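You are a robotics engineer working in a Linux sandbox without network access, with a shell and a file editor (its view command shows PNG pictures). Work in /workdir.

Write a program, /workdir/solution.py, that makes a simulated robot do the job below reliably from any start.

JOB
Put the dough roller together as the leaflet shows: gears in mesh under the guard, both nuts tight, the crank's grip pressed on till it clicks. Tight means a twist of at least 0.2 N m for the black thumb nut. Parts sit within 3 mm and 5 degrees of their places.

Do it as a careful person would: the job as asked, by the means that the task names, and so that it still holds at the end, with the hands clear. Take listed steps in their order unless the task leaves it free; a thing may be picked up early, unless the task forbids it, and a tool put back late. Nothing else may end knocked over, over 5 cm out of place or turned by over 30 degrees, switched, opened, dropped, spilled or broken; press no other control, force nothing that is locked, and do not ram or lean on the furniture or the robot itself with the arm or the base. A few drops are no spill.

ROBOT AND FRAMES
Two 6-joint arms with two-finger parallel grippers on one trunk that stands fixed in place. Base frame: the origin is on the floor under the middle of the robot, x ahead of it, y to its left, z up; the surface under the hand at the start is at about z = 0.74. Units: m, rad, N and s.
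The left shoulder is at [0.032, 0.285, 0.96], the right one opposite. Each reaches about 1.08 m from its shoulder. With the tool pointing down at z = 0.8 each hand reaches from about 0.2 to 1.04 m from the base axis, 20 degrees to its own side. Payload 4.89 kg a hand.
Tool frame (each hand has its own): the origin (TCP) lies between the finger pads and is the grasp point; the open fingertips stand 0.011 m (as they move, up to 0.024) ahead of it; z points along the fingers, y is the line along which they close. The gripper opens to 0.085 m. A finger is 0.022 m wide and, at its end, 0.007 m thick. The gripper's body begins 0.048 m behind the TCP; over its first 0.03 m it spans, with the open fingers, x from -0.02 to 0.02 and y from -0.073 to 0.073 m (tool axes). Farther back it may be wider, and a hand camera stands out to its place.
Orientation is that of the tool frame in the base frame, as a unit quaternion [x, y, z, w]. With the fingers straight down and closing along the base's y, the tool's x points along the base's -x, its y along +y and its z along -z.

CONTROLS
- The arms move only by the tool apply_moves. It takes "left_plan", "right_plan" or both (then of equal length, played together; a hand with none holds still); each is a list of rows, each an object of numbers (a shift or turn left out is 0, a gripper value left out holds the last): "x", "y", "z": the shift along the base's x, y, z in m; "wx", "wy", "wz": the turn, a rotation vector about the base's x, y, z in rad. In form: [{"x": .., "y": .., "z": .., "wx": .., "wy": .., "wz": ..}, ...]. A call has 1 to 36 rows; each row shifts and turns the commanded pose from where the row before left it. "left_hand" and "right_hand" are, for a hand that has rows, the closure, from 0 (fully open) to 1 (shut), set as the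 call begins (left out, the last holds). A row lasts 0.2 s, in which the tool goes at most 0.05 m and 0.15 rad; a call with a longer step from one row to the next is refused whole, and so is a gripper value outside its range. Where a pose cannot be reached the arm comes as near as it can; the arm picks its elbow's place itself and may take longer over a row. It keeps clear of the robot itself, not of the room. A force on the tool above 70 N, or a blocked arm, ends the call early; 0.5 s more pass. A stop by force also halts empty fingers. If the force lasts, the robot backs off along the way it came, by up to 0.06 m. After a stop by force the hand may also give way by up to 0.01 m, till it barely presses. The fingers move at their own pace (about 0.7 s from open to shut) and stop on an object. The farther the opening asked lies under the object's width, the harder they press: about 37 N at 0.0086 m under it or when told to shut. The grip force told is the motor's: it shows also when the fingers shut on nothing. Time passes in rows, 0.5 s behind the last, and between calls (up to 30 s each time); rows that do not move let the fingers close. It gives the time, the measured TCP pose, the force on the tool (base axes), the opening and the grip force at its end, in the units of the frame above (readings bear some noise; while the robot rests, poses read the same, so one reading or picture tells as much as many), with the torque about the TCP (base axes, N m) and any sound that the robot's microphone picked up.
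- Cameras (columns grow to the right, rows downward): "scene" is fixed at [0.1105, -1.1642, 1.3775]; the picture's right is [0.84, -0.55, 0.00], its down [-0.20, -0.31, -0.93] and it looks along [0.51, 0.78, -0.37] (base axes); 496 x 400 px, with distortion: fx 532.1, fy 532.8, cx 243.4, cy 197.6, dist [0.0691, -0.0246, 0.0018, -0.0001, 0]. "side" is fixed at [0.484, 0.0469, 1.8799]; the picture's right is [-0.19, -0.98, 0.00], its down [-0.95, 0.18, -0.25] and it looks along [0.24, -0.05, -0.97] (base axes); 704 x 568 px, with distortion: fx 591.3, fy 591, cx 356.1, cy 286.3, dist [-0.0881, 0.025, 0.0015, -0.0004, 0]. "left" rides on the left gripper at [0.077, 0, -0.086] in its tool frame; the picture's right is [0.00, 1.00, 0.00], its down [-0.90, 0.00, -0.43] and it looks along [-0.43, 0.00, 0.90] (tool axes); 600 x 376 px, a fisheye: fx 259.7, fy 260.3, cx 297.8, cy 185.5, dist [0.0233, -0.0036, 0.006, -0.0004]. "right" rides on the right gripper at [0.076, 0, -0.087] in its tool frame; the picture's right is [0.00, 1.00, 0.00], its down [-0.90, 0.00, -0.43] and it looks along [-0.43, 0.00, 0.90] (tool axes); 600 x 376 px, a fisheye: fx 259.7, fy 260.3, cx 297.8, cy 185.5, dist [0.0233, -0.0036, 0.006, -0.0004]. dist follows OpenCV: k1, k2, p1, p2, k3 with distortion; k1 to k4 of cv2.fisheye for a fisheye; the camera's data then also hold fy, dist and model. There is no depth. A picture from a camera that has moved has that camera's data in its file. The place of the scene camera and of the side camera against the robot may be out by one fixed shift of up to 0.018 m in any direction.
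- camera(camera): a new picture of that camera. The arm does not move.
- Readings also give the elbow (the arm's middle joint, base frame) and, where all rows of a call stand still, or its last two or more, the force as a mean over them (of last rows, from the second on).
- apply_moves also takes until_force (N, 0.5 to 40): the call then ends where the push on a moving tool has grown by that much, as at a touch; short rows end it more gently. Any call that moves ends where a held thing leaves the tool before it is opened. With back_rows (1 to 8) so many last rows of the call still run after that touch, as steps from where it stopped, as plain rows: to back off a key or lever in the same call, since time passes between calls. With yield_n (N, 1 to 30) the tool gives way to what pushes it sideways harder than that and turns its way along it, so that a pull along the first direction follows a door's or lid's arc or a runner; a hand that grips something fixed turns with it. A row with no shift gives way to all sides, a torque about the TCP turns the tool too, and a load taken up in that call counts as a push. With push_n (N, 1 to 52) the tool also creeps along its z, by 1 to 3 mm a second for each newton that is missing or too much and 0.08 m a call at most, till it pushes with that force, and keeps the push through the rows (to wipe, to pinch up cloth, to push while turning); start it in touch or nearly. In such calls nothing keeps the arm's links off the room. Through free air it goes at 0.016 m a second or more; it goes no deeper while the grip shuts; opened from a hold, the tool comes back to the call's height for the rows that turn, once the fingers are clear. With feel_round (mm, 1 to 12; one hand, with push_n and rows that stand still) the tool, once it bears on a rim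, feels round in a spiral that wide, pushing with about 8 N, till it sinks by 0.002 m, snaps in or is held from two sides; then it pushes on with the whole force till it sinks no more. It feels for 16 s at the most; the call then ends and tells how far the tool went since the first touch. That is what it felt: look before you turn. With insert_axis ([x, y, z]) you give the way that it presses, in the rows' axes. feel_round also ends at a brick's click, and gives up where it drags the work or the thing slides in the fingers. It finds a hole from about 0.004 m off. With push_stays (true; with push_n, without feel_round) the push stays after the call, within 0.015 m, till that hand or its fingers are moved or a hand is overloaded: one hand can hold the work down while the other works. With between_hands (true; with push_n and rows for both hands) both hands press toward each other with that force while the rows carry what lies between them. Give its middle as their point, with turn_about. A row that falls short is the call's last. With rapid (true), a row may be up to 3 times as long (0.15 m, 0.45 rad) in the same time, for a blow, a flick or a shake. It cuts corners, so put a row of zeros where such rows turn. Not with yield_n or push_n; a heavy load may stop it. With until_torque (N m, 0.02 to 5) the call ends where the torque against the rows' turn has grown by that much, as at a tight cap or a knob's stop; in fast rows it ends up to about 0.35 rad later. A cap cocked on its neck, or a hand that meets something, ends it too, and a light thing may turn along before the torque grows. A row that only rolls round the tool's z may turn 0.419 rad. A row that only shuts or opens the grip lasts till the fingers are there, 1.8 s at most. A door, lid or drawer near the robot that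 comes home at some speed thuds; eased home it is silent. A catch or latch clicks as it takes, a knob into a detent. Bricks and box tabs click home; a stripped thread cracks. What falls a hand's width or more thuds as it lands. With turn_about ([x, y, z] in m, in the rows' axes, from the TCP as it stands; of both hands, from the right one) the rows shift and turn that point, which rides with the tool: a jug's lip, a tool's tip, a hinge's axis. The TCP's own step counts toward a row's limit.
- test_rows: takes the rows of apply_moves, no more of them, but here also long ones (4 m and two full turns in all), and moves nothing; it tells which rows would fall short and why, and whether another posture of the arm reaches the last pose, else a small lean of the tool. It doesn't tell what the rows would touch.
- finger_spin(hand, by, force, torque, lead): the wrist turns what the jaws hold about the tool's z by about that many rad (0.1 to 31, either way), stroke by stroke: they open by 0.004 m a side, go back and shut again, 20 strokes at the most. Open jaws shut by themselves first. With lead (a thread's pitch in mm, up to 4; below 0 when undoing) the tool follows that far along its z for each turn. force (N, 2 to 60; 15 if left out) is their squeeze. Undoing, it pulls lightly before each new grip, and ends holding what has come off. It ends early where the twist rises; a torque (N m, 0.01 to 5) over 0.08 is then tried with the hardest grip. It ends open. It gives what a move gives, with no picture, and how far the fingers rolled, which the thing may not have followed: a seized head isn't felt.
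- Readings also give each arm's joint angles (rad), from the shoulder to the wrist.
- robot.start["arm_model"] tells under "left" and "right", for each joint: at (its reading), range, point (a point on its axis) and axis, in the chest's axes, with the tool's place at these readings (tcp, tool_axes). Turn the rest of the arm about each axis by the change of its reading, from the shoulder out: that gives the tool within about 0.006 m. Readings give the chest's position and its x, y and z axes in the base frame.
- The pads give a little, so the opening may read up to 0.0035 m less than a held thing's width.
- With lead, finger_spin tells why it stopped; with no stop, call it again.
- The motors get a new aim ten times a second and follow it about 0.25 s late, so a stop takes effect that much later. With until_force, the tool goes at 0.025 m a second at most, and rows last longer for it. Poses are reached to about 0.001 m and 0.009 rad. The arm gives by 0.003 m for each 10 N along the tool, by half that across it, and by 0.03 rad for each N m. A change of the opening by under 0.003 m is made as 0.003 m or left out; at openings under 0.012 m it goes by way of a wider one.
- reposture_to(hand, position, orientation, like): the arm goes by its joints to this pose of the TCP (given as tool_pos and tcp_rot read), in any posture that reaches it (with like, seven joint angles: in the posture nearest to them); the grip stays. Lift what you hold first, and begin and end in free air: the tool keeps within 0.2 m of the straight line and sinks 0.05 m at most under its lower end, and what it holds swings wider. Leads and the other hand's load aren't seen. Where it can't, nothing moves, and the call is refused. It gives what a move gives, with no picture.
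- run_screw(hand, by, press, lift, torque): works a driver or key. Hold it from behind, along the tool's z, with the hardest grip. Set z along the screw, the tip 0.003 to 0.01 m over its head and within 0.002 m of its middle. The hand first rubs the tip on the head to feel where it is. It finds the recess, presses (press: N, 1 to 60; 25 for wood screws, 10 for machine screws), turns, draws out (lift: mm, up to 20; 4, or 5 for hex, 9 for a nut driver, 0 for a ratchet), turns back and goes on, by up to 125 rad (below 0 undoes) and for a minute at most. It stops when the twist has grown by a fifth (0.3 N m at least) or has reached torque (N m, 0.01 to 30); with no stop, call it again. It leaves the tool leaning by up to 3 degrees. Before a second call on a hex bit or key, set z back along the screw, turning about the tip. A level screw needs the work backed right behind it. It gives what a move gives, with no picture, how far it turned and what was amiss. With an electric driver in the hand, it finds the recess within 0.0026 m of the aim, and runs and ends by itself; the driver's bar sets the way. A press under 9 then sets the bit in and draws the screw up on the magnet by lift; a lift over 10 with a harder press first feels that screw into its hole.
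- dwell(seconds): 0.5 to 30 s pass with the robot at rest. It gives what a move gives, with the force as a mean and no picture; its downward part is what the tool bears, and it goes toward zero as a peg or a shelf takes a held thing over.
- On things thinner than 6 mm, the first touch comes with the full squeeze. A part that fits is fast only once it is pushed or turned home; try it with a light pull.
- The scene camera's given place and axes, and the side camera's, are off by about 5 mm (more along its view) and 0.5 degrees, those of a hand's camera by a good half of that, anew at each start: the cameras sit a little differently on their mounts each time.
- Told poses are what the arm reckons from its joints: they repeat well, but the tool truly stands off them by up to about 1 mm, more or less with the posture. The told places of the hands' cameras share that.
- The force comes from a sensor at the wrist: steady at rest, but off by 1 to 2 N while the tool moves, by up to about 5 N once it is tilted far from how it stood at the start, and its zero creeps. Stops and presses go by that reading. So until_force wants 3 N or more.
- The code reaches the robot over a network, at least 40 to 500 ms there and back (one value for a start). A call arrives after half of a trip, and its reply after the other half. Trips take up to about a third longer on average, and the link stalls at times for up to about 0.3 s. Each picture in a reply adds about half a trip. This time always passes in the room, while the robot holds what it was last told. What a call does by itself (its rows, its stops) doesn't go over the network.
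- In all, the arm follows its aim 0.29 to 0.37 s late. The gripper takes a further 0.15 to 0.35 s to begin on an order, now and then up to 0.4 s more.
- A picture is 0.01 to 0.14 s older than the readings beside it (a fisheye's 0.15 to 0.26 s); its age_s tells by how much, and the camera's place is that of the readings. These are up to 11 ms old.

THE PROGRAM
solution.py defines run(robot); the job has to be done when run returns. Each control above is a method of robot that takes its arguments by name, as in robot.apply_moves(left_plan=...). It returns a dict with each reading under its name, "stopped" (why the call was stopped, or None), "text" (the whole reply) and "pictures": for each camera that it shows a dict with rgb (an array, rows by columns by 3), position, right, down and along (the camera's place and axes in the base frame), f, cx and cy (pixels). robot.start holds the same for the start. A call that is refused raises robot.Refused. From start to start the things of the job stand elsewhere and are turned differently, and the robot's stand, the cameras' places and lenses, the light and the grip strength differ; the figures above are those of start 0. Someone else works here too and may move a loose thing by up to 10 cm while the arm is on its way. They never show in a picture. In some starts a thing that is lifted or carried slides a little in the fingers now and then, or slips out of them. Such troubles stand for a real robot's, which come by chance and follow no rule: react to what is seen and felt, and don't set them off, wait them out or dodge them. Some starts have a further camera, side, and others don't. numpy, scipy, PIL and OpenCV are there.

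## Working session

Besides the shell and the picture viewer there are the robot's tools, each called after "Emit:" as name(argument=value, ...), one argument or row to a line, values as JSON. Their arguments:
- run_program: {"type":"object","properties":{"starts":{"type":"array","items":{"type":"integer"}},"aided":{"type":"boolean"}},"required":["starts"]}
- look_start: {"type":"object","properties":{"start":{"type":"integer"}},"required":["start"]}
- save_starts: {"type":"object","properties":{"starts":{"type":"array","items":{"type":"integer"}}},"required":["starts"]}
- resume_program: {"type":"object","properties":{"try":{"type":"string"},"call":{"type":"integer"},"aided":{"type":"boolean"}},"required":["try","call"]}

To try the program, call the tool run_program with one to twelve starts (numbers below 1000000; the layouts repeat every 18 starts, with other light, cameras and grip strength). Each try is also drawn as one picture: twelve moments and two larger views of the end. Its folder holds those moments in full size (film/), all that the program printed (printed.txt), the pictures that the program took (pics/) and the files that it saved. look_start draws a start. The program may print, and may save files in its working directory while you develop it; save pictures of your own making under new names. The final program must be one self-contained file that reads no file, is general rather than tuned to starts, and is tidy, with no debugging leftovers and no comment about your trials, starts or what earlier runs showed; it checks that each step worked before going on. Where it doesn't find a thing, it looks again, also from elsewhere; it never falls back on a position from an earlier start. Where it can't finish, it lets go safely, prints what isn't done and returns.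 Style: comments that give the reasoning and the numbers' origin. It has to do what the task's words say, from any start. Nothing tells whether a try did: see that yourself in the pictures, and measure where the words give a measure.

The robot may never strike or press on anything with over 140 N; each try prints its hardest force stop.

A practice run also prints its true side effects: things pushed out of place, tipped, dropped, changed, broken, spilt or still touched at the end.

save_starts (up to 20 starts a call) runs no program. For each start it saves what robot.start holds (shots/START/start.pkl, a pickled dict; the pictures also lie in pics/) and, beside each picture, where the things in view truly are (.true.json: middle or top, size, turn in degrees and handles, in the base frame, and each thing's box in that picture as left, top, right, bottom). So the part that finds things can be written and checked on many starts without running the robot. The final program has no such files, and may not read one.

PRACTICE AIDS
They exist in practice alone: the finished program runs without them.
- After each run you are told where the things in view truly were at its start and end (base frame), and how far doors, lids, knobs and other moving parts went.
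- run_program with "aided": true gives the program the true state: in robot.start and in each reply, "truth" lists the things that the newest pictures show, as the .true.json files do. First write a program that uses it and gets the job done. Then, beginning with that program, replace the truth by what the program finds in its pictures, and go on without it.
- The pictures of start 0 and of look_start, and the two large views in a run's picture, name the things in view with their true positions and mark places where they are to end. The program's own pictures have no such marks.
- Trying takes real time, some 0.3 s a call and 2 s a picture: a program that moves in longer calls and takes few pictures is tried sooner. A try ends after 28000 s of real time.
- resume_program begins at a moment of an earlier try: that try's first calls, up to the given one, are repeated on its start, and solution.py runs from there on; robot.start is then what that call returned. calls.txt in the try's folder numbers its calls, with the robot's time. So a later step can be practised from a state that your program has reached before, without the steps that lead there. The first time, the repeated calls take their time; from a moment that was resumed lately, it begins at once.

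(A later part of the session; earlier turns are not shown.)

Emit:
run_program(
  starts=[0,1,2,3,4,5,6,7,8],
  aided=true,
)

```text
start 0: the program ran to its end; ended at 71 s after 42 calls; force stops 0; side effects: none; picture: runs/005_start0/film.png
truly, at the start (base frame, m): blue roller frame middle [0.799, 0.034, 0.833], turned -1.0 degrees; long drive roller middle [0.77, 0.283, 0.769], turned 64.0 degrees; short top roller middle [0.842, 0.27, 0.769], turned 67.0 degrees; top plate middle [0.711, -0.354, 0.76], turned -95.0 degrees; red gear guard middle [0.906, -0.511, 0.813], turned -80.0 degrees; bronze bearing block middle [0.593, -0.309, 0.758], turned -124.0 degrees; black keeper block middle [0.605, -0.22, 0.753], turned 166.0 degrees; white dough table middle [0.859, -0.218, 0.798], turned -93.0 degrees; bronze bearing block middle [0.683, -0.113, 0.758], turned -99.0 degrees; black keeper block middle [0.881, -0.387, 0.753], turned -50.0 degrees; white dough table middle [1.008, -0.308, 0.798], turned 37.0 degrees; roller crank middle [0.581, 0.243, 0.76], turned 114.0 degrees; black thumb nut middle [0.915, 0.297, 0.747], turned -135.0 degrees; black thumb nut middle [0.66, 0.212, 0.747], turned -103.0 degrees; walnut crank grip middle [0.619, 0.106, 0.751], turned 172.0 degrees; beech parts board middle [0.707, -0.399, 0.754], turned -95.0 degrees
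truly, at the end (base frame, m): blue roller frame middle [0.799, 0.034, 0.833], turned -1.0 degrees; long drive roller middle [0.77, 0.283, 0.769], turned 64.0 degrees; short top roller middle [0.842, 0.27, 0.769], turned 67.0 degrees; top plate middle [0.711, -0.354, 0.76], turned -95.0 degrees; red gear guard middle [0.906, -0.511, 0.813], turned -80.0 degrees; bronze bearing block middle [0.593, -0.309, 0.758], turned -124.0 degrees; black keeper block middle [0.605, -0.22, 0.753], turned 166.0 degrees; white dough table middle [0.859, -0.218, 0.798], turned -93.0 degrees; bronze bearing block middle [0.683, -0.113, 0.758], turned -99.0 degrees; black keeper block middle [0.881, -0.387, 0.753], turned -50.0 degrees; white dough table middle [1.008, -0.308, 0.798], turned 37.0 degrees; roller crank middle [0.581, 0.243, 0.76], turned 114.0 degrees; black thumb nut middle [0.915, 0.297, 0.747], turned -135.0 degrees; black thumb nut middle [0.66, 0.212, 0.747], turned -103.0 degrees; walnut crank grip middle [0.619, 0.106, 0.751], turned 172.0 degrees
no view left 0 80 0
no view left 0 75 100
no view left 0 75 -100
no view left 45 50 0
no view left -45 50 0
no view left 0 50 150
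no view right 0 80 0
no view right 0 75 100
no view right 0 75 -100
no view right 45 50 0
no view right -45 50 0
no view right 0 50 150
[0.3003, 0.6195, 1.2011] [-0.003, 1.0, 0.0, 0.0]
[0.3003, 0.6195, 1.2012] [-0.003, 1.0, 0.0, 0.0]
[0.3003, 0.6195, 1.2011] [-0.003, 1.0, 0.0, 0.0]
[0.3008, 0.6206, 1.2012] [-0.003, 1.0, 0.0, 0.0]
[0.3018, 0.6199, 1.2013] [-0.003, 1.0, 0.0, 0.0]
[0.3017, 0.6199, 1.2012] [-0.003, 1.0, 0.0, 0.0]
[0.3017, 0.6199, 1.2012] [-0.003, 1.0, 0.0, 0.0]
[0.3017, 0.6199, 1.2012] [-0.003, 1.0, 0.0, 0.0]
[0.3006, 0.6207, 1.2013] [-0.003, 1.0, 0.0, 0.0]
[0.3006, 0.6207, 1.2013] [-0.003, 1.0, 0.0, 0.0]
[0.3003, 0.6197, 1.2013] [-0.003, 1.0, 0.004, 0.003]
[0.3003, 0.6198, 1.2013] [-0.003, 1.0, 0.004, 0.003]
real 51.23126578330994

start 1: the program ran to its end; ended at 65 s after 42 calls; force stops 0; side effects: none; picture: runs/005_start1/film.png
truly, at the start (base frame, m): blue roller frame middle [0.667, 0.027, 0.833], turned 2.0 degrees; long drive roller middle [0.666, 0.283, 0.769], turned 57.0 degrees; short top roller middle [0.735, 0.261, 0.769], turned 60.0 degrees; top plate middle [0.651, -0.32, 0.76], turned -89.0 degrees; red gear guard middle [0.446, -0.421, 0.813], turned -140.0 degrees; bronze bearing block middle [0.783, -0.167, 0.758], turned 173.0 degrees; black keeper block middle [0.448, -0.117, 0.753], turned 26.0 degrees; white dough table middle [0.881, -0.167, 0.798], turned 38.0 degrees; bronze bearing block middle [0.536, -0.177, 0.758], turned 126.0 degrees; black keeper block middle [0.441, -0.221, 0.753], turned 39.0 degrees; white dough table middle [0.901, -0.451, 0.798], turned -95.0 degrees; roller crank middle [0.566, 0.401, 0.76], turned -79.0 degrees; black thumb nut middle [0.509, 0.289, 0.747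], turned 2.0 degrees; black thumb nut middle [0.594, 0.309, 0.747], turned 175.0 degrees; walnut crank grip middle [0.518, 0.217, 0.751], turned 108.0 degrees; beech parts board middle [0.652, -0.365, 0.754], turned -89.0 degrees
truly, at the end (base frame, m): blue roller frame middle [0.667, 0.027, 0.833], turned 2.0 degrees; long drive roller middle [0.666, 0.283, 0.769], turned 57.0 degrees; short top roller middle [0.735, 0.261, 0.769], turned 60.0 degrees; top plate middle [0.651, -0.32, 0.76], turned -89.0 degrees; red gear guard middle [0.446, -0.421, 0.813], turned -140.0 degrees; bronze bearing block middle [0.783, -0.167, 0.758], turned 173.0 degrees; black keeper block middle [0.448, -0.117, 0.753], turned 26.0 degrees; white dough table middle [0.881, -0.167, 0.798], turned 38.0 degrees; bronze bearing block middle [0.536, -0.177, 0.758], turned 126.0 degrees; black keeper block middle [0.441, -0.221, 0.753], turned 39.0 degrees; white dough table middle [0.901, -0.451, 0.798], turned -95.0 degrees; roller crank middle [0.566, 0.401, 0.76], turned -79.0 degrees; black thumb nut middle [0.509, 0.289, 0.747], turned 2.0 degrees; black thumb nut middle [0.594, 0.309, 0.747], turned 175.0 degrees; walnut crank grip middle [0.518, 0.217, 0.751], turned 108.0 degrees
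no view left 0 80 0
no view left 0 75 100
no view left 0 75 -100
no view left 45 50 0
no view left -45 50 0
no view left 0 50 150
no view right 0 80 0
no view right 0 75 100
no view right 0 75 -100
no view right 45 50 0
no view right -45 50 0
no view right 0 50 150
[0.2997, 0.6194, 1.1999] [-0.005, 1.0, 0.001, 0.0]
[0.3002, 0.6199, 1.2002] [-0.005, 1.0, 0.001, 0.0]
[0.3001, 0.6199, 1.2002] [-0.005, 1.0, 0.001, 0.0]
[0.3001, 0.6199, 1.2002] [-0.005, 1.0, 0.001, 0.0]
[0.3001, 0.6199, 1.2002] [-0.005, 1.0, 0.001, 0.0]
[0.3011, 0.6206, 1.2001] [-0.004, 1.0, 0.004, -0.003]
[0.3011, 0.6205, 1.2002] [-0.004, 1.0, 0.004, -0.003]
[0.3006, 0.6197, 1.2003] [-0.004, 1.0, 0.004, -0.003]
[0.3006, 0.6198, 1.2003] [-0.004, 1.0, 0.004, -0.003]
[0.3006, 0.6197, 1.2003] [-0.004, 1.0, 0.004, -0.003]
[0.3006, 0.6197, 1.2003] [-0.004, 1.0, 0.004, -0.003]
[0.3005, 0.6197, 1.2003] [-0.004, 1.0, 0.007, 0.001]
real 48.092288970947266

start 2: the program ran to its end; ended at 69 s after 42 calls; force stops 0; side effects: none; picture: runs/005_start2/film.png
truly, at the start (base frame, m): blue roller frame middle [0.759, 0.041, 0.833], turned 94.0 degrees; long drive roller middle [0.803, 0.351, 0.769], turned 77.0 degrees; short top roller middle [0.876, 0.354, 0.769], turned 79.0 degrees; top plate middle [0.708, -0.291, 0.76], turned -88.0 degrees; red gear guard middle [0.833, -0.284, 0.813], turned 73.0 degrees; bronze bearing block middle [0.616, -0.198, 0.758], turned -82.0 degrees; black keeper block middle [0.605, -0.448, 0.753], turned -86.0 degrees; white dough table middle [0.981, 0.029, 0.798], turned -2.0 degrees; bronze bearing block middle [0.907, -0.066, 0.758], turned 129.0 degrees; black keeper block middle [0.947, -0.252, 0.753], turned 159.0 degrees; white dough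 table middle [0.965, -0.432, 0.798], turned 175.0 degrees; roller crank middle [0.583, 0.047, 0.76], turned 82.0 degrees; black thumb nut middle [0.595, 0.127, 0.747], turned -31.0 degrees; black thumb nut middle [0.63, 0.379, 0.747], turned 173.0 degrees; walnut crank grip middle [0.565, 0.221, 0.751], turned -9.0 degrees; beech parts board middle [0.71, -0.336, 0.754], turned -88.0 degrees
truly, at the end (base frame, m): blue roller frame middle [0.759, 0.041, 0.833], turned 94.0 degrees; long drive roller middle [0.803, 0.351, 0.769], turned 77.0 degrees; short top roller middle [0.876, 0.354, 0.769], turned 79.0 degrees; top plate middle [0.708, -0.291, 0.76], turned -88.0 degrees; red gear guard middle [0.833, -0.284, 0.813], turned 73.0 degrees; bronze bearing block middle [0.616, -0.198, 0.758], turned -82.0 degrees; black keeper block middle [0.605, -0.448, 0.753], turned -86.0 degrees; white dough table middle [0.981, 0.029, 0.798], turned -2.0 degrees; bronze bearing block middle [0.907, -0.066, 0.758], turned 129.0 degrees; black keeper block middle [0.947, -0.252, 0.753], turned 159.0 degrees; white dough table middle [0.965, -0.432, 0.798], turned 175.0 degrees; roller crank middle [0.583, 0.047, 0.76], turned 82.0 degrees; black thumb nut middle [0.595, 0.127, 0.747], turned -31.0 degrees; black thumb nut middle [0.63, 0.379, 0.747], turned 173.0 degrees; walnut crank grip middle [0.565, 0.221, 0.751], turned -9.0 degrees
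no view left 0 80 0
no view left 0 75 100
no view left 0 75 -100
no view left 45 50 0
no view left -45 50 0
no view left 0 50 150
no view right 0 80 0
no view right 0 75 100
no view right 0 75 -100
no view right 45 50 0
no view right -45 50 0
no view right 0 50 150
[0.3, 0.6193, 1.1992] [0.001, 1.0, -0.001, -0.001]
[0.3, 0.6193, 1.1992] [0.001, 1.0, -0.002, -0.001]
[0.3011, 0.6197, 1.1992] [0.001, 1.0, -0.002, -0.001]
[0.301, 0.6197, 1.1992] [0.001, 1.0, -0.001, -0.001]
[0.301, 0.6197, 1.1992] [0.001, 1.0, -0.002, -0.001]
[0.301, 0.6197, 1.1992] [0.001, 1.0, -0.001, -0.001]
[0.301, 0.6197, 1.1992] [0.001, 1.0, -0.001, -0.001]
[0.3011, 0.6196, 1.1992] [0.001, 1.0, 0.003, -0.002]
[0.3011, 0.6196, 1.1992] [0.001, 1.0, 0.003, -0.002]
[0.3011, 0.6196, 1.1992] [0.001, 1.0, 0.003, -0.002]
[0.3011, 0.6196, 1.1992] [0.001, 1.0, 0.003, -0.002]
[0.2999, 0.6194, 1.1994] [0.001, 1.0, 0.003, -0.002]
real 51.959919929504395

start 3: the program ran to its end; ended at 63 s after 42 calls; force stops 0; side effects: none; picture: runs/005_start3/film.png
truly, at the start (base frame, m): blue roller frame middle [0.822, 0.039, 0.833], turned 16.0 degrees; long drive roller middle [0.831, -0.222, 0.769], turned -105.0 degrees; short top roller middle [0.758, -0.223, 0.769], turned -102.0 degrees; top plate middle [0.795, 0.315, 0.76], turned 90.0 degrees; red gear guard middle [0.865, 0.269, 0.813], turned 163.0 degrees; bronze bearing block middle [0.558, 0.315, 0.758], turned 137.0 degrees; black keeper block middle [0.884, 0.564, 0.753], turned 1.0 degrees; white dough table middle [0.567, 0.093, 0.798], turned -123.0 degrees; bronze bearing block middle [0.89, 0.486, 0.758], turned -15.0 degrees; black keeper block middle [0.628, 0.302, 0.753], turned 142.0 degrees; white dough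 table middle [0.63, 0.496, 0.798], turned -154.0 degrees; roller crank middle [0.641, -0.09, 0.76], turned -87.0 degrees; black thumb nut middle [0.788, -0.389, 0.747], turned 79.0 degrees; black thumb nut middle [0.985, -0.125, 0.747], turned 103.0 degrees; walnut crank grip middle [0.937, -0.415, 0.751], turned 149.0 degrees; leaflet middle [0.465, -0.244, 0.873], turned 87.0 degrees
truly, at the end (base frame, m): blue roller frame middle [0.822, 0.039, 0.833], turned 16.0 degrees; long drive roller middle [0.831, -0.222, 0.769], turned -105.0 degrees; short top roller middle [0.758, -0.223, 0.769], turned -102.0 degrees; top plate middle [0.795, 0.315, 0.76], turned 90.0 degrees; red gear guard middle [0.865, 0.269, 0.813], turned 163.0 degrees; bronze bearing block middle [0.558, 0.315, 0.758], turned 137.0 degrees; black keeper block middle [0.884, 0.564, 0.753], turned 1.0 degrees; white dough table middle [0.567, 0.093, 0.798], turned -123.0 degrees; bronze bearing block middle [0.89, 0.486, 0.758], turned -15.0 degrees; black keeper block middle [0.628, 0.302, 0.753], turned 142.0 degrees; white dough table middle [0.63, 0.496, 0.798], turned -154.0 degrees; roller crank middle [0.641, -0.09, 0.76], turned -87.0 degrees; black thumb nut middle [0.788, -0.389, 0.747], turned 79.0 degrees; black thumb nut middle [0.985, -0.125, 0.747], turned 103.0 degrees; walnut crank grip middle [0.937, -0.415, 0.751], turned 149.0 degrees
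no view left 0 80 0
no view left 0 75 100
no view left 0 75 -100
no view left 45 50 0
no view left -45 50 0
no view left 0 50 150
no view right 0 80 0
no view right 0 75 100
no view right 0 75 -100
no view right 45 50 0
no view right -45 50 0
no view right 0 50 150
[0.3, 0.62, 1.2007] [0.003, 1.0, 0.0, -0.002]
[0.3, 0.62, 1.2007] [0.003, 1.0, 0.0, -0.002]
[0.3009, 0.6205, 1.2008] [0.003, 1.0, 0.0, -0.002]
[0.3009, 0.6205, 1.2008] [0.003, 1.0, 0.0, -0.002]
[0.3009, 0.6205, 1.2008] [0.003, 1.0, 0.0, -0.002]
[0.3008, 0.6205, 1.2008] [0.003, 1.0, 0.002, 0.003]
[0.3008, 0.6205, 1.2008] [0.003, 1.0, 0.002, 0.003]
[0.3009, 0.6203, 1.2008] [0.003, 1.0, 0.006, 0.001]
[0.3009, 0.6204, 1.2008] [0.003, 1.0, 0.006, 0.001]
[0.3009, 0.6204, 1.2008] [0.003, 1.0, 0.006, 0.001]
[0.2997, 0.6197, 1.2007] [0.003, 1.0, 0.006, 0.001]
[0.2998, 0.6198, 1.2007] [0.003, 1.0, 0.006, 0.001]
real 49.30405521392822

start 4: the program ran to its end; ended at 74 s after 42 calls; force stops 0; side effects: none; picture: runs/005_start4/film.png
truly, at the start (base frame, m): blue roller frame middle [0.84, 0.218, 0.833], turned 102.0 degrees; long drive roller middle [0.726, 0.489, 0.769], turned 87.0 degrees; short top roller middle [0.797, 0.505, 0.769], turned 90.0 degrees; top plate middle [0.768, -0.046, 0.76], turned -90.0 degrees; red gear guard middle [0.663, -0.003, 0.813], turned 174.0 degrees; bronze bearing block middle [0.58, -0.015, 0.758], turned 148.0 degrees; black keeper block middle [0.57, -0.115, 0.753], turned -114.0 degrees; white dough table middle [0.948, -0.221, 0.798], turned 103.0 degrees; bronze bearing block middle [0.687, 0.114, 0.758], turned 30.0 degrees; black keeper block middle [0.738, -0.274, 0.753], turned -99.0 degrees; white dough table middle [0.591,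 -0.292, 0.798], turned 102.0 degrees; roller crank middle [0.72, 0.687, 0.76], turned 47.0 degrees; black thumb nut middle [0.646, 0.258, 0.747], turned 51.0 degrees; black thumb nut middle [0.632, 0.415, 0.747], turned 86.0 degrees; walnut crank grip middle [0.565, 0.164, 0.751], turned 167.0 degrees; beech parts board middle [0.768, -0.091, 0.754], turned -90.0 degrees
truly, at the end (base frame, m): blue roller frame middle [0.84, 0.218, 0.833], turned 102.0 degrees; long drive roller middle [0.726, 0.489, 0.769], turned 87.0 degrees; short top roller middle [0.797, 0.505, 0.769], turned 90.0 degrees; top plate middle [0.768, -0.046, 0.76], turned -90.0 degrees; red gear guard middle [0.663, -0.003, 0.813], turned 174.0 degrees; bronze bearing block middle [0.58, -0.015, 0.758], turned 148.0 degrees; black keeper block middle [0.57, -0.115, 0.753], turned -114.0 degrees; white dough table middle [0.948, -0.221, 0.798], turned 103.0 degrees; bronze bearing block middle [0.687, 0.114, 0.758], turned 30.0 degrees; black keeper block middle [0.738, -0.274, 0.753], turned -99.0 degrees; white dough table middle [0.591, -0.292, 0.798], turned 102.0 degrees; roller crank middle [0.72, 0.687, 0.76], turned 47.0 degrees; black thumb nut middle [0.646, 0.258, 0.747], turned 51.0 degrees; black thumb nut middle [0.632, 0.415, 0.747], turned 86.0 degrees; walnut crank grip middle [0.565, 0.164, 0.751], turned 167.0 degrees
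no view left 0 80 0
no view left 0 75 100
no view left 0 75 -100
no view left 45 50 0
no view left -45 50 0
no view left 0 50 150
no view right 0 80 0
no view right 0 75 100
no view right 0 75 -100
no view right 45 50 0
no view right -45 50 0
no view right 0 50 150
[0.3001, 0.62, 1.1996] [-0.003, 1.0, 0.003, -0.003]
[0.3001, 0.62, 1.1996] [-0.003, 1.0, 0.003, -0.003]
[0.3001, 0.62, 1.1996] [-0.003, 1.0, 0.003, -0.003]
[0.3001, 0.62, 1.1996] [-0.003, 1.0, 0.003, -0.003]
[0.3012, 0.6207, 1.1997] [-0.003, 1.0, 0.003, -0.003]
[0.3015, 0.6198, 1.1998] [-0.003, 1.0, 0.003, -0.003]
[0.3015, 0.6198, 1.1998] [-0.003, 1.0, 0.003, -0.003]
[0.3008, 0.6203, 1.1999] [-0.003, 1.0, 0.005, 0.001]
[0.3008, 0.6203, 1.1999] [-0.003, 1.0, 0.005, 0.001]
[0.3002, 0.6196, 1.1998] [-0.003, 1.0, 0.009, -0.002]
[0.3003, 0.6197, 1.1998] [-0.003, 1.0, 0.009, -0.002]
[0.3003, 0.6197, 1.1998] [-0.003, 1.0, 0.009, -0.002]
real 53.00177454948425

start 5: the program ran to its end; ended at 74 s after 42 calls; force stops 0; side effects: none; picture: runs/005_start5/film.png
truly, at the start (base frame, m): blue roller frame middle [0.549, 0.045, 0.833], turned -1.0 degrees; long drive roller middle [0.536, 0.402, 0.769], turned 72.0 degrees; short top roller middle [0.609, 0.399, 0.769], turned 75.0 degrees; top plate middle [0.46, -0.185, 0.76], turned -86.0 degrees; red gear guard middle [0.332, -0.357, 0.751], turned 177.0 degrees; bronze bearing block middle [0.336, -0.218, 0.758], turned -167.0 degrees; black keeper block middle [0.368, -0.271, 0.753], turned 178.0 degrees; white dough table middle [0.73, -0.286, 0.798], turned 169.0 degrees; bronze bearing block middle [0.643, -0.127, 0.758], turned -8.0 degrees; black keeper block middle [0.325, -0.139, 0.753], turned 19.0 degrees; white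 dough table middle [0.665, -0.443, 0.798], turned -40.0 degrees; roller crank middle [0.446, 0.489, 0.76], turned -76.0 degrees; black thumb nut middle [0.647, 0.183, 0.747], turned 95.0 degrees; black thumb nut middle [0.613, 0.259, 0.747], turned 163.0 degrees; walnut crank grip middle [0.691, 0.317, 0.751], turned -139.0 degrees; beech parts board middle [0.463, -0.23, 0.754], turned -86.0 degrees
truly, at the end (base frame, m): blue roller frame middle [0.549, 0.045, 0.833], turned -1.0 degrees; long drive roller middle [0.536, 0.402, 0.769], turned 72.0 degrees; short top roller middle [0.609, 0.399, 0.769], turned 75.0 degrees; top plate middle [0.46, -0.185, 0.76], turned -86.0 degrees; red gear guard middle [0.332, -0.357, 0.751], turned 177.0 degrees; bronze bearing block middle [0.336, -0.218, 0.758], turned -167.0 degrees; black keeper block middle [0.368, -0.271, 0.753], turned 178.0 degrees; white dough table middle [0.73, -0.286, 0.798], turned 169.0 degrees; bronze bearing block middle [0.643, -0.127, 0.758], turned -8.0 degrees; black keeper block middle [0.325, -0.139, 0.753], turned 19.0 degrees; white dough table middle [0.665, -0.443, 0.798], turned -40.0 degrees; roller crank middle [0.446, 0.489, 0.76], turned -76.0 degrees; black thumb nut middle [0.647, 0.183, 0.747], turned 95.0 degrees; black thumb nut middle [0.613, 0.259, 0.747], turned 163.0 degrees; walnut crank grip middle [0.691, 0.317, 0.751], turned -139.0 degrees
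no view left 0 80 0
no view left 0 75 100
no view left 0 75 -100
no view left 45 50 0
no view left -45 50 0
no view left 0 50 150
no view right 0 80 0
no view right 0 75 100
no view right 0 75 -100
no view right 45 50 0
no view right -45 50 0
no view right 0 50 150
[0.2995, 0.6194, 1.1995] [-0.002, 1.0, -0.001, -0.003]
[0.3006, 0.6197, 1.1996] [-0.002, 1.0, -0.001, -0.003]
[0.3005, 0.6197, 1.1996] [-0.002, 1.0, 0.0, -0.003]
[0.3005, 0.6197, 1.1996] [-0.002, 1.0, 0.0, -0.003]
[0.3006, 0.6196, 1.1996] [-0.002, 1.0, 0.003, -0.003]
[0.3006, 0.6196, 1.1996] [-0.002, 1.0, 0.003, -0.003]
[0.3006, 0.6196, 1.1996] [-0.002, 1.0, 0.003, -0.003]
[0.3006, 0.6196, 1.1996] [-0.002, 1.0, 0.003, -0.003]
[0.3006, 0.6196, 1.1996] [-0.002, 1.0, 0.003, -0.003]
[0.3006, 0.6196, 1.1996] [-0.002, 1.0, 0.003, -0.003]
[0.3006, 0.6196, 1.1996] [-0.002, 1.0, 0.003, -0.003]
[0.3006, 0.6196, 1.1996] [-0.002, 1.0, 0.003, -0.003]
real 53.19830250740051

start 6: the program ran to its end; ended at 72 s after 42 calls; force stops 0; side effects: none; picture: runs/005_start6/film.png
truly, at the start (base frame, m): blue roller frame middle [0.726, 0.107, 0.833], turned -177.0 degrees; long drive roller middle [0.742, 0.372, 0.769], turned 53.0 degrees; short top roller middle [0.81, 0.345, 0.769], turned 56.0 degrees; top plate middle [0.673, -0.213, 0.76], turned -100.0 degrees; red gear guard middle [0.931, -0.07, 0.813], turned -151.0 degrees; bronze bearing block middle [0.754, -0.37, 0.758], turned 5.0 degrees; black keeper block middle [0.57, -0.29, 0.753], turned 161.0 degrees; white dough table middle [0.785, -0.222, 0.798], turned 98.0 degrees; bronze bearing block middle [0.859, -0.048, 0.758], turned -96.0 degrees; black keeper block middle [0.53, -0.207, 0.753], turned -36.0 degrees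; white dough table middle [0.999, -0.228, 0.798], turned -85.0 degrees; roller crank middle [0.553, -0.057, 0.76], turned -28.0 degrees; black thumb nut middle [0.543, 0.217, 0.747], turned -62.0 degrees; black thumb nut middle [0.566, 0.387, 0.747], turned -81.0 degrees; walnut crank grip middle [0.513, 0.071, 0.751], turned 50.0 degrees; beech parts board middle [0.664, -0.257, 0.754], turned -100.0 degrees
truly, at the end (base frame, m): blue roller frame middle [0.726, 0.107, 0.833], turned -177.0 degrees; long drive roller middle [0.742, 0.372, 0.769], turned 53.0 degrees; short top roller middle [0.81, 0.345, 0.769], turned 56.0 degrees; top plate middle [0.673, -0.213, 0.76], turned -100.0 degrees; red gear guard middle [0.931, -0.07, 0.813], turned -151.0 degrees; bronze bearing block middle [0.754, -0.37, 0.758], turned 5.0 degrees; black keeper block middle [0.57, -0.29, 0.753], turned 161.0 degrees; white dough table middle [0.785, -0.222, 0.798], turned 98.0 degrees; bronze bearing block middle [0.859, -0.048, 0.758], turned -96.0 degrees; black keeper block middle [0.53, -0.207, 0.753], turned -36.0 degrees; white dough table middle [0.999, -0.228, 0.798], turned -85.0 degrees; roller crank middle [0.553, -0.057, 0.76], turned -28.0 degrees; black thumb nut middle [0.543, 0.217, 0.747], turned -62.0 degrees; black thumb nut middle [0.566, 0.387, 0.747], turned -81.0 degrees; walnut crank grip middle [0.513, 0.071, 0.751], turned 50.0 degrees
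no view left 0 80 0
no view left 0 75 100
no view left 0 75 -100
no view left 45 50 0
no view left -45 50 0
no view left 0 50 150
no view right 0 80 0
no view right 0 75 100
no view right 0 75 -100
no view right 45 50 0
no view right -45 50 0
no view right 0 50 150
[0.3002, 0.6199, 1.2] [-0.001, 1.0, 0.001, 0.002]
[0.3015, 0.6201, 1.2] [-0.001, 1.0, 0.001, 0.002]
[0.3015, 0.6201, 1.2] [-0.001, 1.0, 0.001, 0.002]
[0.3015, 0.6201, 1.2] [-0.001, 1.0, 0.001, 0.002]
[0.3015, 0.6201, 1.2] [-0.001, 1.0, 0.001, 0.002]
[0.3015, 0.6201, 1.2] [-0.001, 1.0, 0.001, 0.002]
[0.3015, 0.62, 1.2] [-0.001, 1.0, 0.005, 0.001]
[0.3015, 0.62, 1.2] [-0.001, 1.0, 0.005, 0.001]
[0.3015, 0.62, 1.2] [-0.001, 1.0, 0.005, 0.001]
[0.3015, 0.62, 1.2] [-0.001, 1.0, 0.005, 0.001]
[0.3015, 0.62, 1.2] [-0.001, 1.0, 0.005, 0.001]
[0.3006, 0.6198, 1.2001] [-0.001, 1.0, 0.005, 0.001]
real 50.97377896308899

start 7: the program ran to its end; ended at 63 s after 42 calls; force stops 0; side effects: none; picture: runs/005_start7/film.png
truly, at the start (base frame, m): blue roller frame middle [0.613, 0.129, 0.833], turned 26.0 degrees; long drive roller middle [0.614, 0.44, 0.769], turned 63.0 degrees; short top roller middle [0.685, 0.424, 0.769], turned 65.0 degrees; top plate middle [0.527, -0.185, 0.76], turned -94.0 degrees; red gear guard middle [0.384, -0.102, 0.813], turned 165.0 degrees; bronze bearing block middle [0.39, -0.212, 0.758], turned -89.0 degrees; black keeper block middle [0.643, -0.147, 0.753], turned 171.0 degrees; white dough table middle [0.815, -0.18, 0.798], turned -82.0 degrees; bronze bearing block middle [0.385, 0.117, 0.758], turned -12.0 degrees; black keeper block middle [0.411, 0.055, 0.753], turned -132.0 degrees; white dough table middle [0.701, -0.366, 0.798], turned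 24.0 degrees; roller crank middle [0.515, 0.345, 0.76], turned -170.0 degrees; black thumb nut middle [0.369, 0.219, 0.747], turned 170.0 degrees; black thumb nut middle [0.423, 0.266, 0.747], turned 66.0 degrees; walnut crank grip middle [0.393, 0.36, 0.751], turned -50.0 degrees; beech parts board middle [0.524, -0.23, 0.754], turned -94.0 degrees
truly, at the end (base frame, m): blue roller frame middle [0.613, 0.129, 0.833], turned 26.0 degrees; long drive roller middle [0.614, 0.44, 0.769], turned 63.0 degrees; short top roller middle [0.685, 0.424, 0.769], turned 65.0 degrees; top plate middle [0.527, -0.185, 0.76], turned -94.0 degrees; red gear guard middle [0.384, -0.102, 0.813], turned 165.0 degrees; bronze bearing block middle [0.39, -0.212, 0.758], turned -89.0 degrees; black keeper block middle [0.643, -0.147, 0.753], turned 171.0 degrees; white dough table middle [0.815, -0.18, 0.798], turned -82.0 degrees; bronze bearing block middle [0.385, 0.117, 0.758], turned -12.0 degrees; black keeper block middle [0.411, 0.055, 0.753], turned -132.0 degrees; white dough table middle [0.701, -0.366, 0.798], turned 24.0 degrees; roller crank middle [0.515, 0.345, 0.76], turned -170.0 degrees; black thumb nut middle [0.369, 0.219, 0.747], turned 170.0 degrees; black thumb nut middle [0.423, 0.266, 0.747], turned 66.0 degrees; walnut crank grip middle [0.393, 0.36, 0.751], turned -50.0 degrees
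no view left 0 80 0
no view left 0 75 100
no view left 0 75 -100
no view left 45 50 0
no view left -45 50 0
no view left 0 50 150
no view right 0 80 0
no view right 0 75 100
no view right 0 75 -100
no view right 45 50 0
no view right -45 50 0
no view right 0 50 150
[0.3008, 0.6195, 1.1996] [0.003, 1.0, -0.001, -0.001]
[0.3008, 0.6195, 1.1996] [0.003, 1.0, -0.001, -0.001]
[0.3013, 0.6203, 1.1996] [0.003, 1.0, -0.001, -0.001]
[0.3013, 0.6203, 1.1996] [0.003, 1.0, -0.001, -0.001]
[0.3012, 0.6202, 1.1996] [0.003, 1.0, 0.003, 0.002]
[0.3019, 0.6196, 1.1996] [0.003, 1.0, 0.003, 0.002]
[0.302, 0.6195, 1.1995] [0.003, 1.0, 0.005, -0.001]
[0.3014, 0.6201, 1.1996] [0.003, 1.0, 0.005, -0.001]
[0.3014, 0.6201, 1.1996] [0.003, 1.0, 0.005, -0.001]
[0.3014, 0.6201, 1.1996] [0.003, 1.0, 0.005, -0.001]
[0.3014, 0.6201, 1.1996] [0.003, 1.0, 0.005, -0.001]
[0.3005, 0.6194, 1.1996] [0.003, 1.0, 0.005, -0.001]
real 48.87691855430603

start 8: the program ran to its end; ended at 82 s after 42 calls; force stops 0; side effects: none; picture: runs/005_start8/film.png
truly, at the start (base frame, m): blue roller frame middle [0.422, 0.084, 0.833], turned 180.0 degrees; long drive roller middle [0.522, 0.389, 0.769], turned 45.0 degrees; short top roller middle [0.585, 0.353, 0.769], turned 48.0 degrees; top plate middle [0.418, -0.136, 0.76], turned -90.0 degrees; red gear guard middle [0.71, -0.102, 0.813], turned 124.0 degrees; bronze bearing block middle [0.285, -0.104, 0.758], turned 97.0 degrees; black keeper block middle [0.753, -0.171, 0.753], turned -98.0 degrees; white dough table middle [0.685, 0.085, 0.798], turned -117.0 degrees; bronze bearing block middle [0.657, -0.36, 0.758], turned 78.0 degrees; black keeper block middle [0.465, -0.413, 0.753], turned 74.0 degrees; white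 dough table middle [0.547, -0.215, 0.798], turned -102.0 degrees; roller crank middle [0.396, 0.268, 0.76], turned 95.0 degrees; black thumb nut middle [0.334, 0.519, 0.747], turned 64.0 degrees; black thumb nut middle [0.274, 0.354, 0.747], turned 152.0 degrees; walnut crank grip middle [0.427, 0.399, 0.751], turned 77.0 degrees; leaflet middle [0.792, 0.446, 0.873], turned -93.0 degrees
truly, at the end (base frame, m): blue roller frame middle [0.422, 0.084, 0.833], turned 180.0 degrees; long drive roller middle [0.522, 0.389, 0.769], turned 45.0 degrees; short top roller middle [0.585, 0.353, 0.769], turned 48.0 degrees; top plate middle [0.418, -0.136, 0.76], turned -90.0 degrees; red gear guard middle [0.71, -0.102, 0.813], turned 124.0 degrees; bronze bearing block middle [0.285, -0.104, 0.758], turned 97.0 degrees; black keeper block middle [0.753, -0.171, 0.753], turned -98.0 degrees; white dough table middle [0.685, 0.085, 0.798], turned -117.0 degrees; bronze bearing block middle [0.657, -0.36, 0.758], turned 78.0 degrees; black keeper block middle [0.465, -0.413, 0.753], turned 74.0 degrees; white dough table middle [0.547, -0.215, 0.798], turned -102.0 degrees; roller crank middle [0.396, 0.268, 0.76], turned 95.0 degrees; black thumb nut middle [0.334, 0.519, 0.747], turned 64.0 degrees; black thumb nut middle [0.274, 0.354, 0.747], turned 152.0 degrees; walnut crank grip middle [0.427, 0.399, 0.751], turned 77.0 degrees
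no view left 0 80 0
no view left 0 75 100
no view left 0 75 -100
no view left 45 50 0
no view left -45 50 0
no view left 0 50 150
no view right 0 80 0
no view right 0 75 100
no view right 0 75 -100
no view right 45 50 0
no view right -45 50 0
no view right 0 50 150
[0.2997, 0.6197, 1.1988] [-0.002, 1.0, 0.002, -0.001]
[0.2997, 0.6197, 1.1988] [-0.002, 1.0, 0.002, -0.001]
[0.3005, 0.62, 1.1988] [-0.002, 1.0, 0.002, -0.001]
[0.3005, 0.6199, 1.1988] [-0.002, 1.0, 0.006, -0.002]
[0.3005, 0.6199, 1.1988] [-0.002, 1.0, 0.006, -0.002]
[0.3005, 0.6199, 1.1988] [-0.002, 1.0, 0.006, -0.002]
[0.3005, 0.6199, 1.1988] [-0.002, 1.0, 0.006, -0.002]
[0.3005, 0.6199, 1.1988] [-0.002, 1.0, 0.006, -0.002]
[0.3005, 0.6199, 1.1988] [-0.002, 1.0, 0.006, -0.002]
[0.3005, 0.6199, 1.1988] [-0.002, 1.0, 0.006, -0.002]
[0.3, 0.6199, 1.1987] [-0.002, 1.0, 0.006, -0.002]
[0.3, 0.62, 1.1987] [-0.002, 1.0, 0.006, -0.002]
real 56.73897910118103
```

```bash
cd /workdir; ls runs; cat runs/*_start1/printed.txt
```

```text
002_start0
003_start0
004_start0
005_start0
005_start1
005_start2
005_start3
005_start4
005_start5
005_start6
005_start7
005_start8
no view left 0 80 0
no view left 0 75 100
no view left 0 75 -100
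no view left 45 50 0
no view left -45 50 0
no view left 0 50 150
no view right 0 80 0
no view right 0 75 100
no view right 0 75 -100
no view right 45 50 0
no view right -45 50 0
no view right 0 50 150
[0.2997, 0.6194, 1.1999] [-0.005, 1.0, 0.001, 0.0]
[0.3002, 0.6199, 1.2002] [-0.005, 1.0, 0.001, 0.0]
[0.3001, 0.6199, 1.2002] [-0.005, 1.0, 0.001, 0.0]
[0.3001, 0.6199, 1.2002] [-0.005, 1.0, 0.001, 0.0]
[0.3001, 0.6199, 1.2002] [-0.005, 1.0, 0.001, 0.0]
[0.3011, 0.6206, 1.2001] [-0.004, 1.0, 0.004, -0.003]
[0.3011, 0.6205, 1.2002] [-0.004, 1.0, 0.004, -0.003]
[0.3006, 0.6197, 1.2003] [-0.004, 1.0, 0.004, -0.003]
[0.3006, 0.6198, 1.2003] [-0.004, 1.0, 0.004, -0.003]
[0.3006, 0.6197, 1.2003] [-0.004, 1.0, 0.004, -0.003]
[0.3006, 0.6197, 1.2003] [-0.004, 1.0, 0.004, -0.003]
[0.3005, 0.6197, 1.2003] [-0.004, 1.0, 0.007, 0.001]
real 48.092288970947266
```

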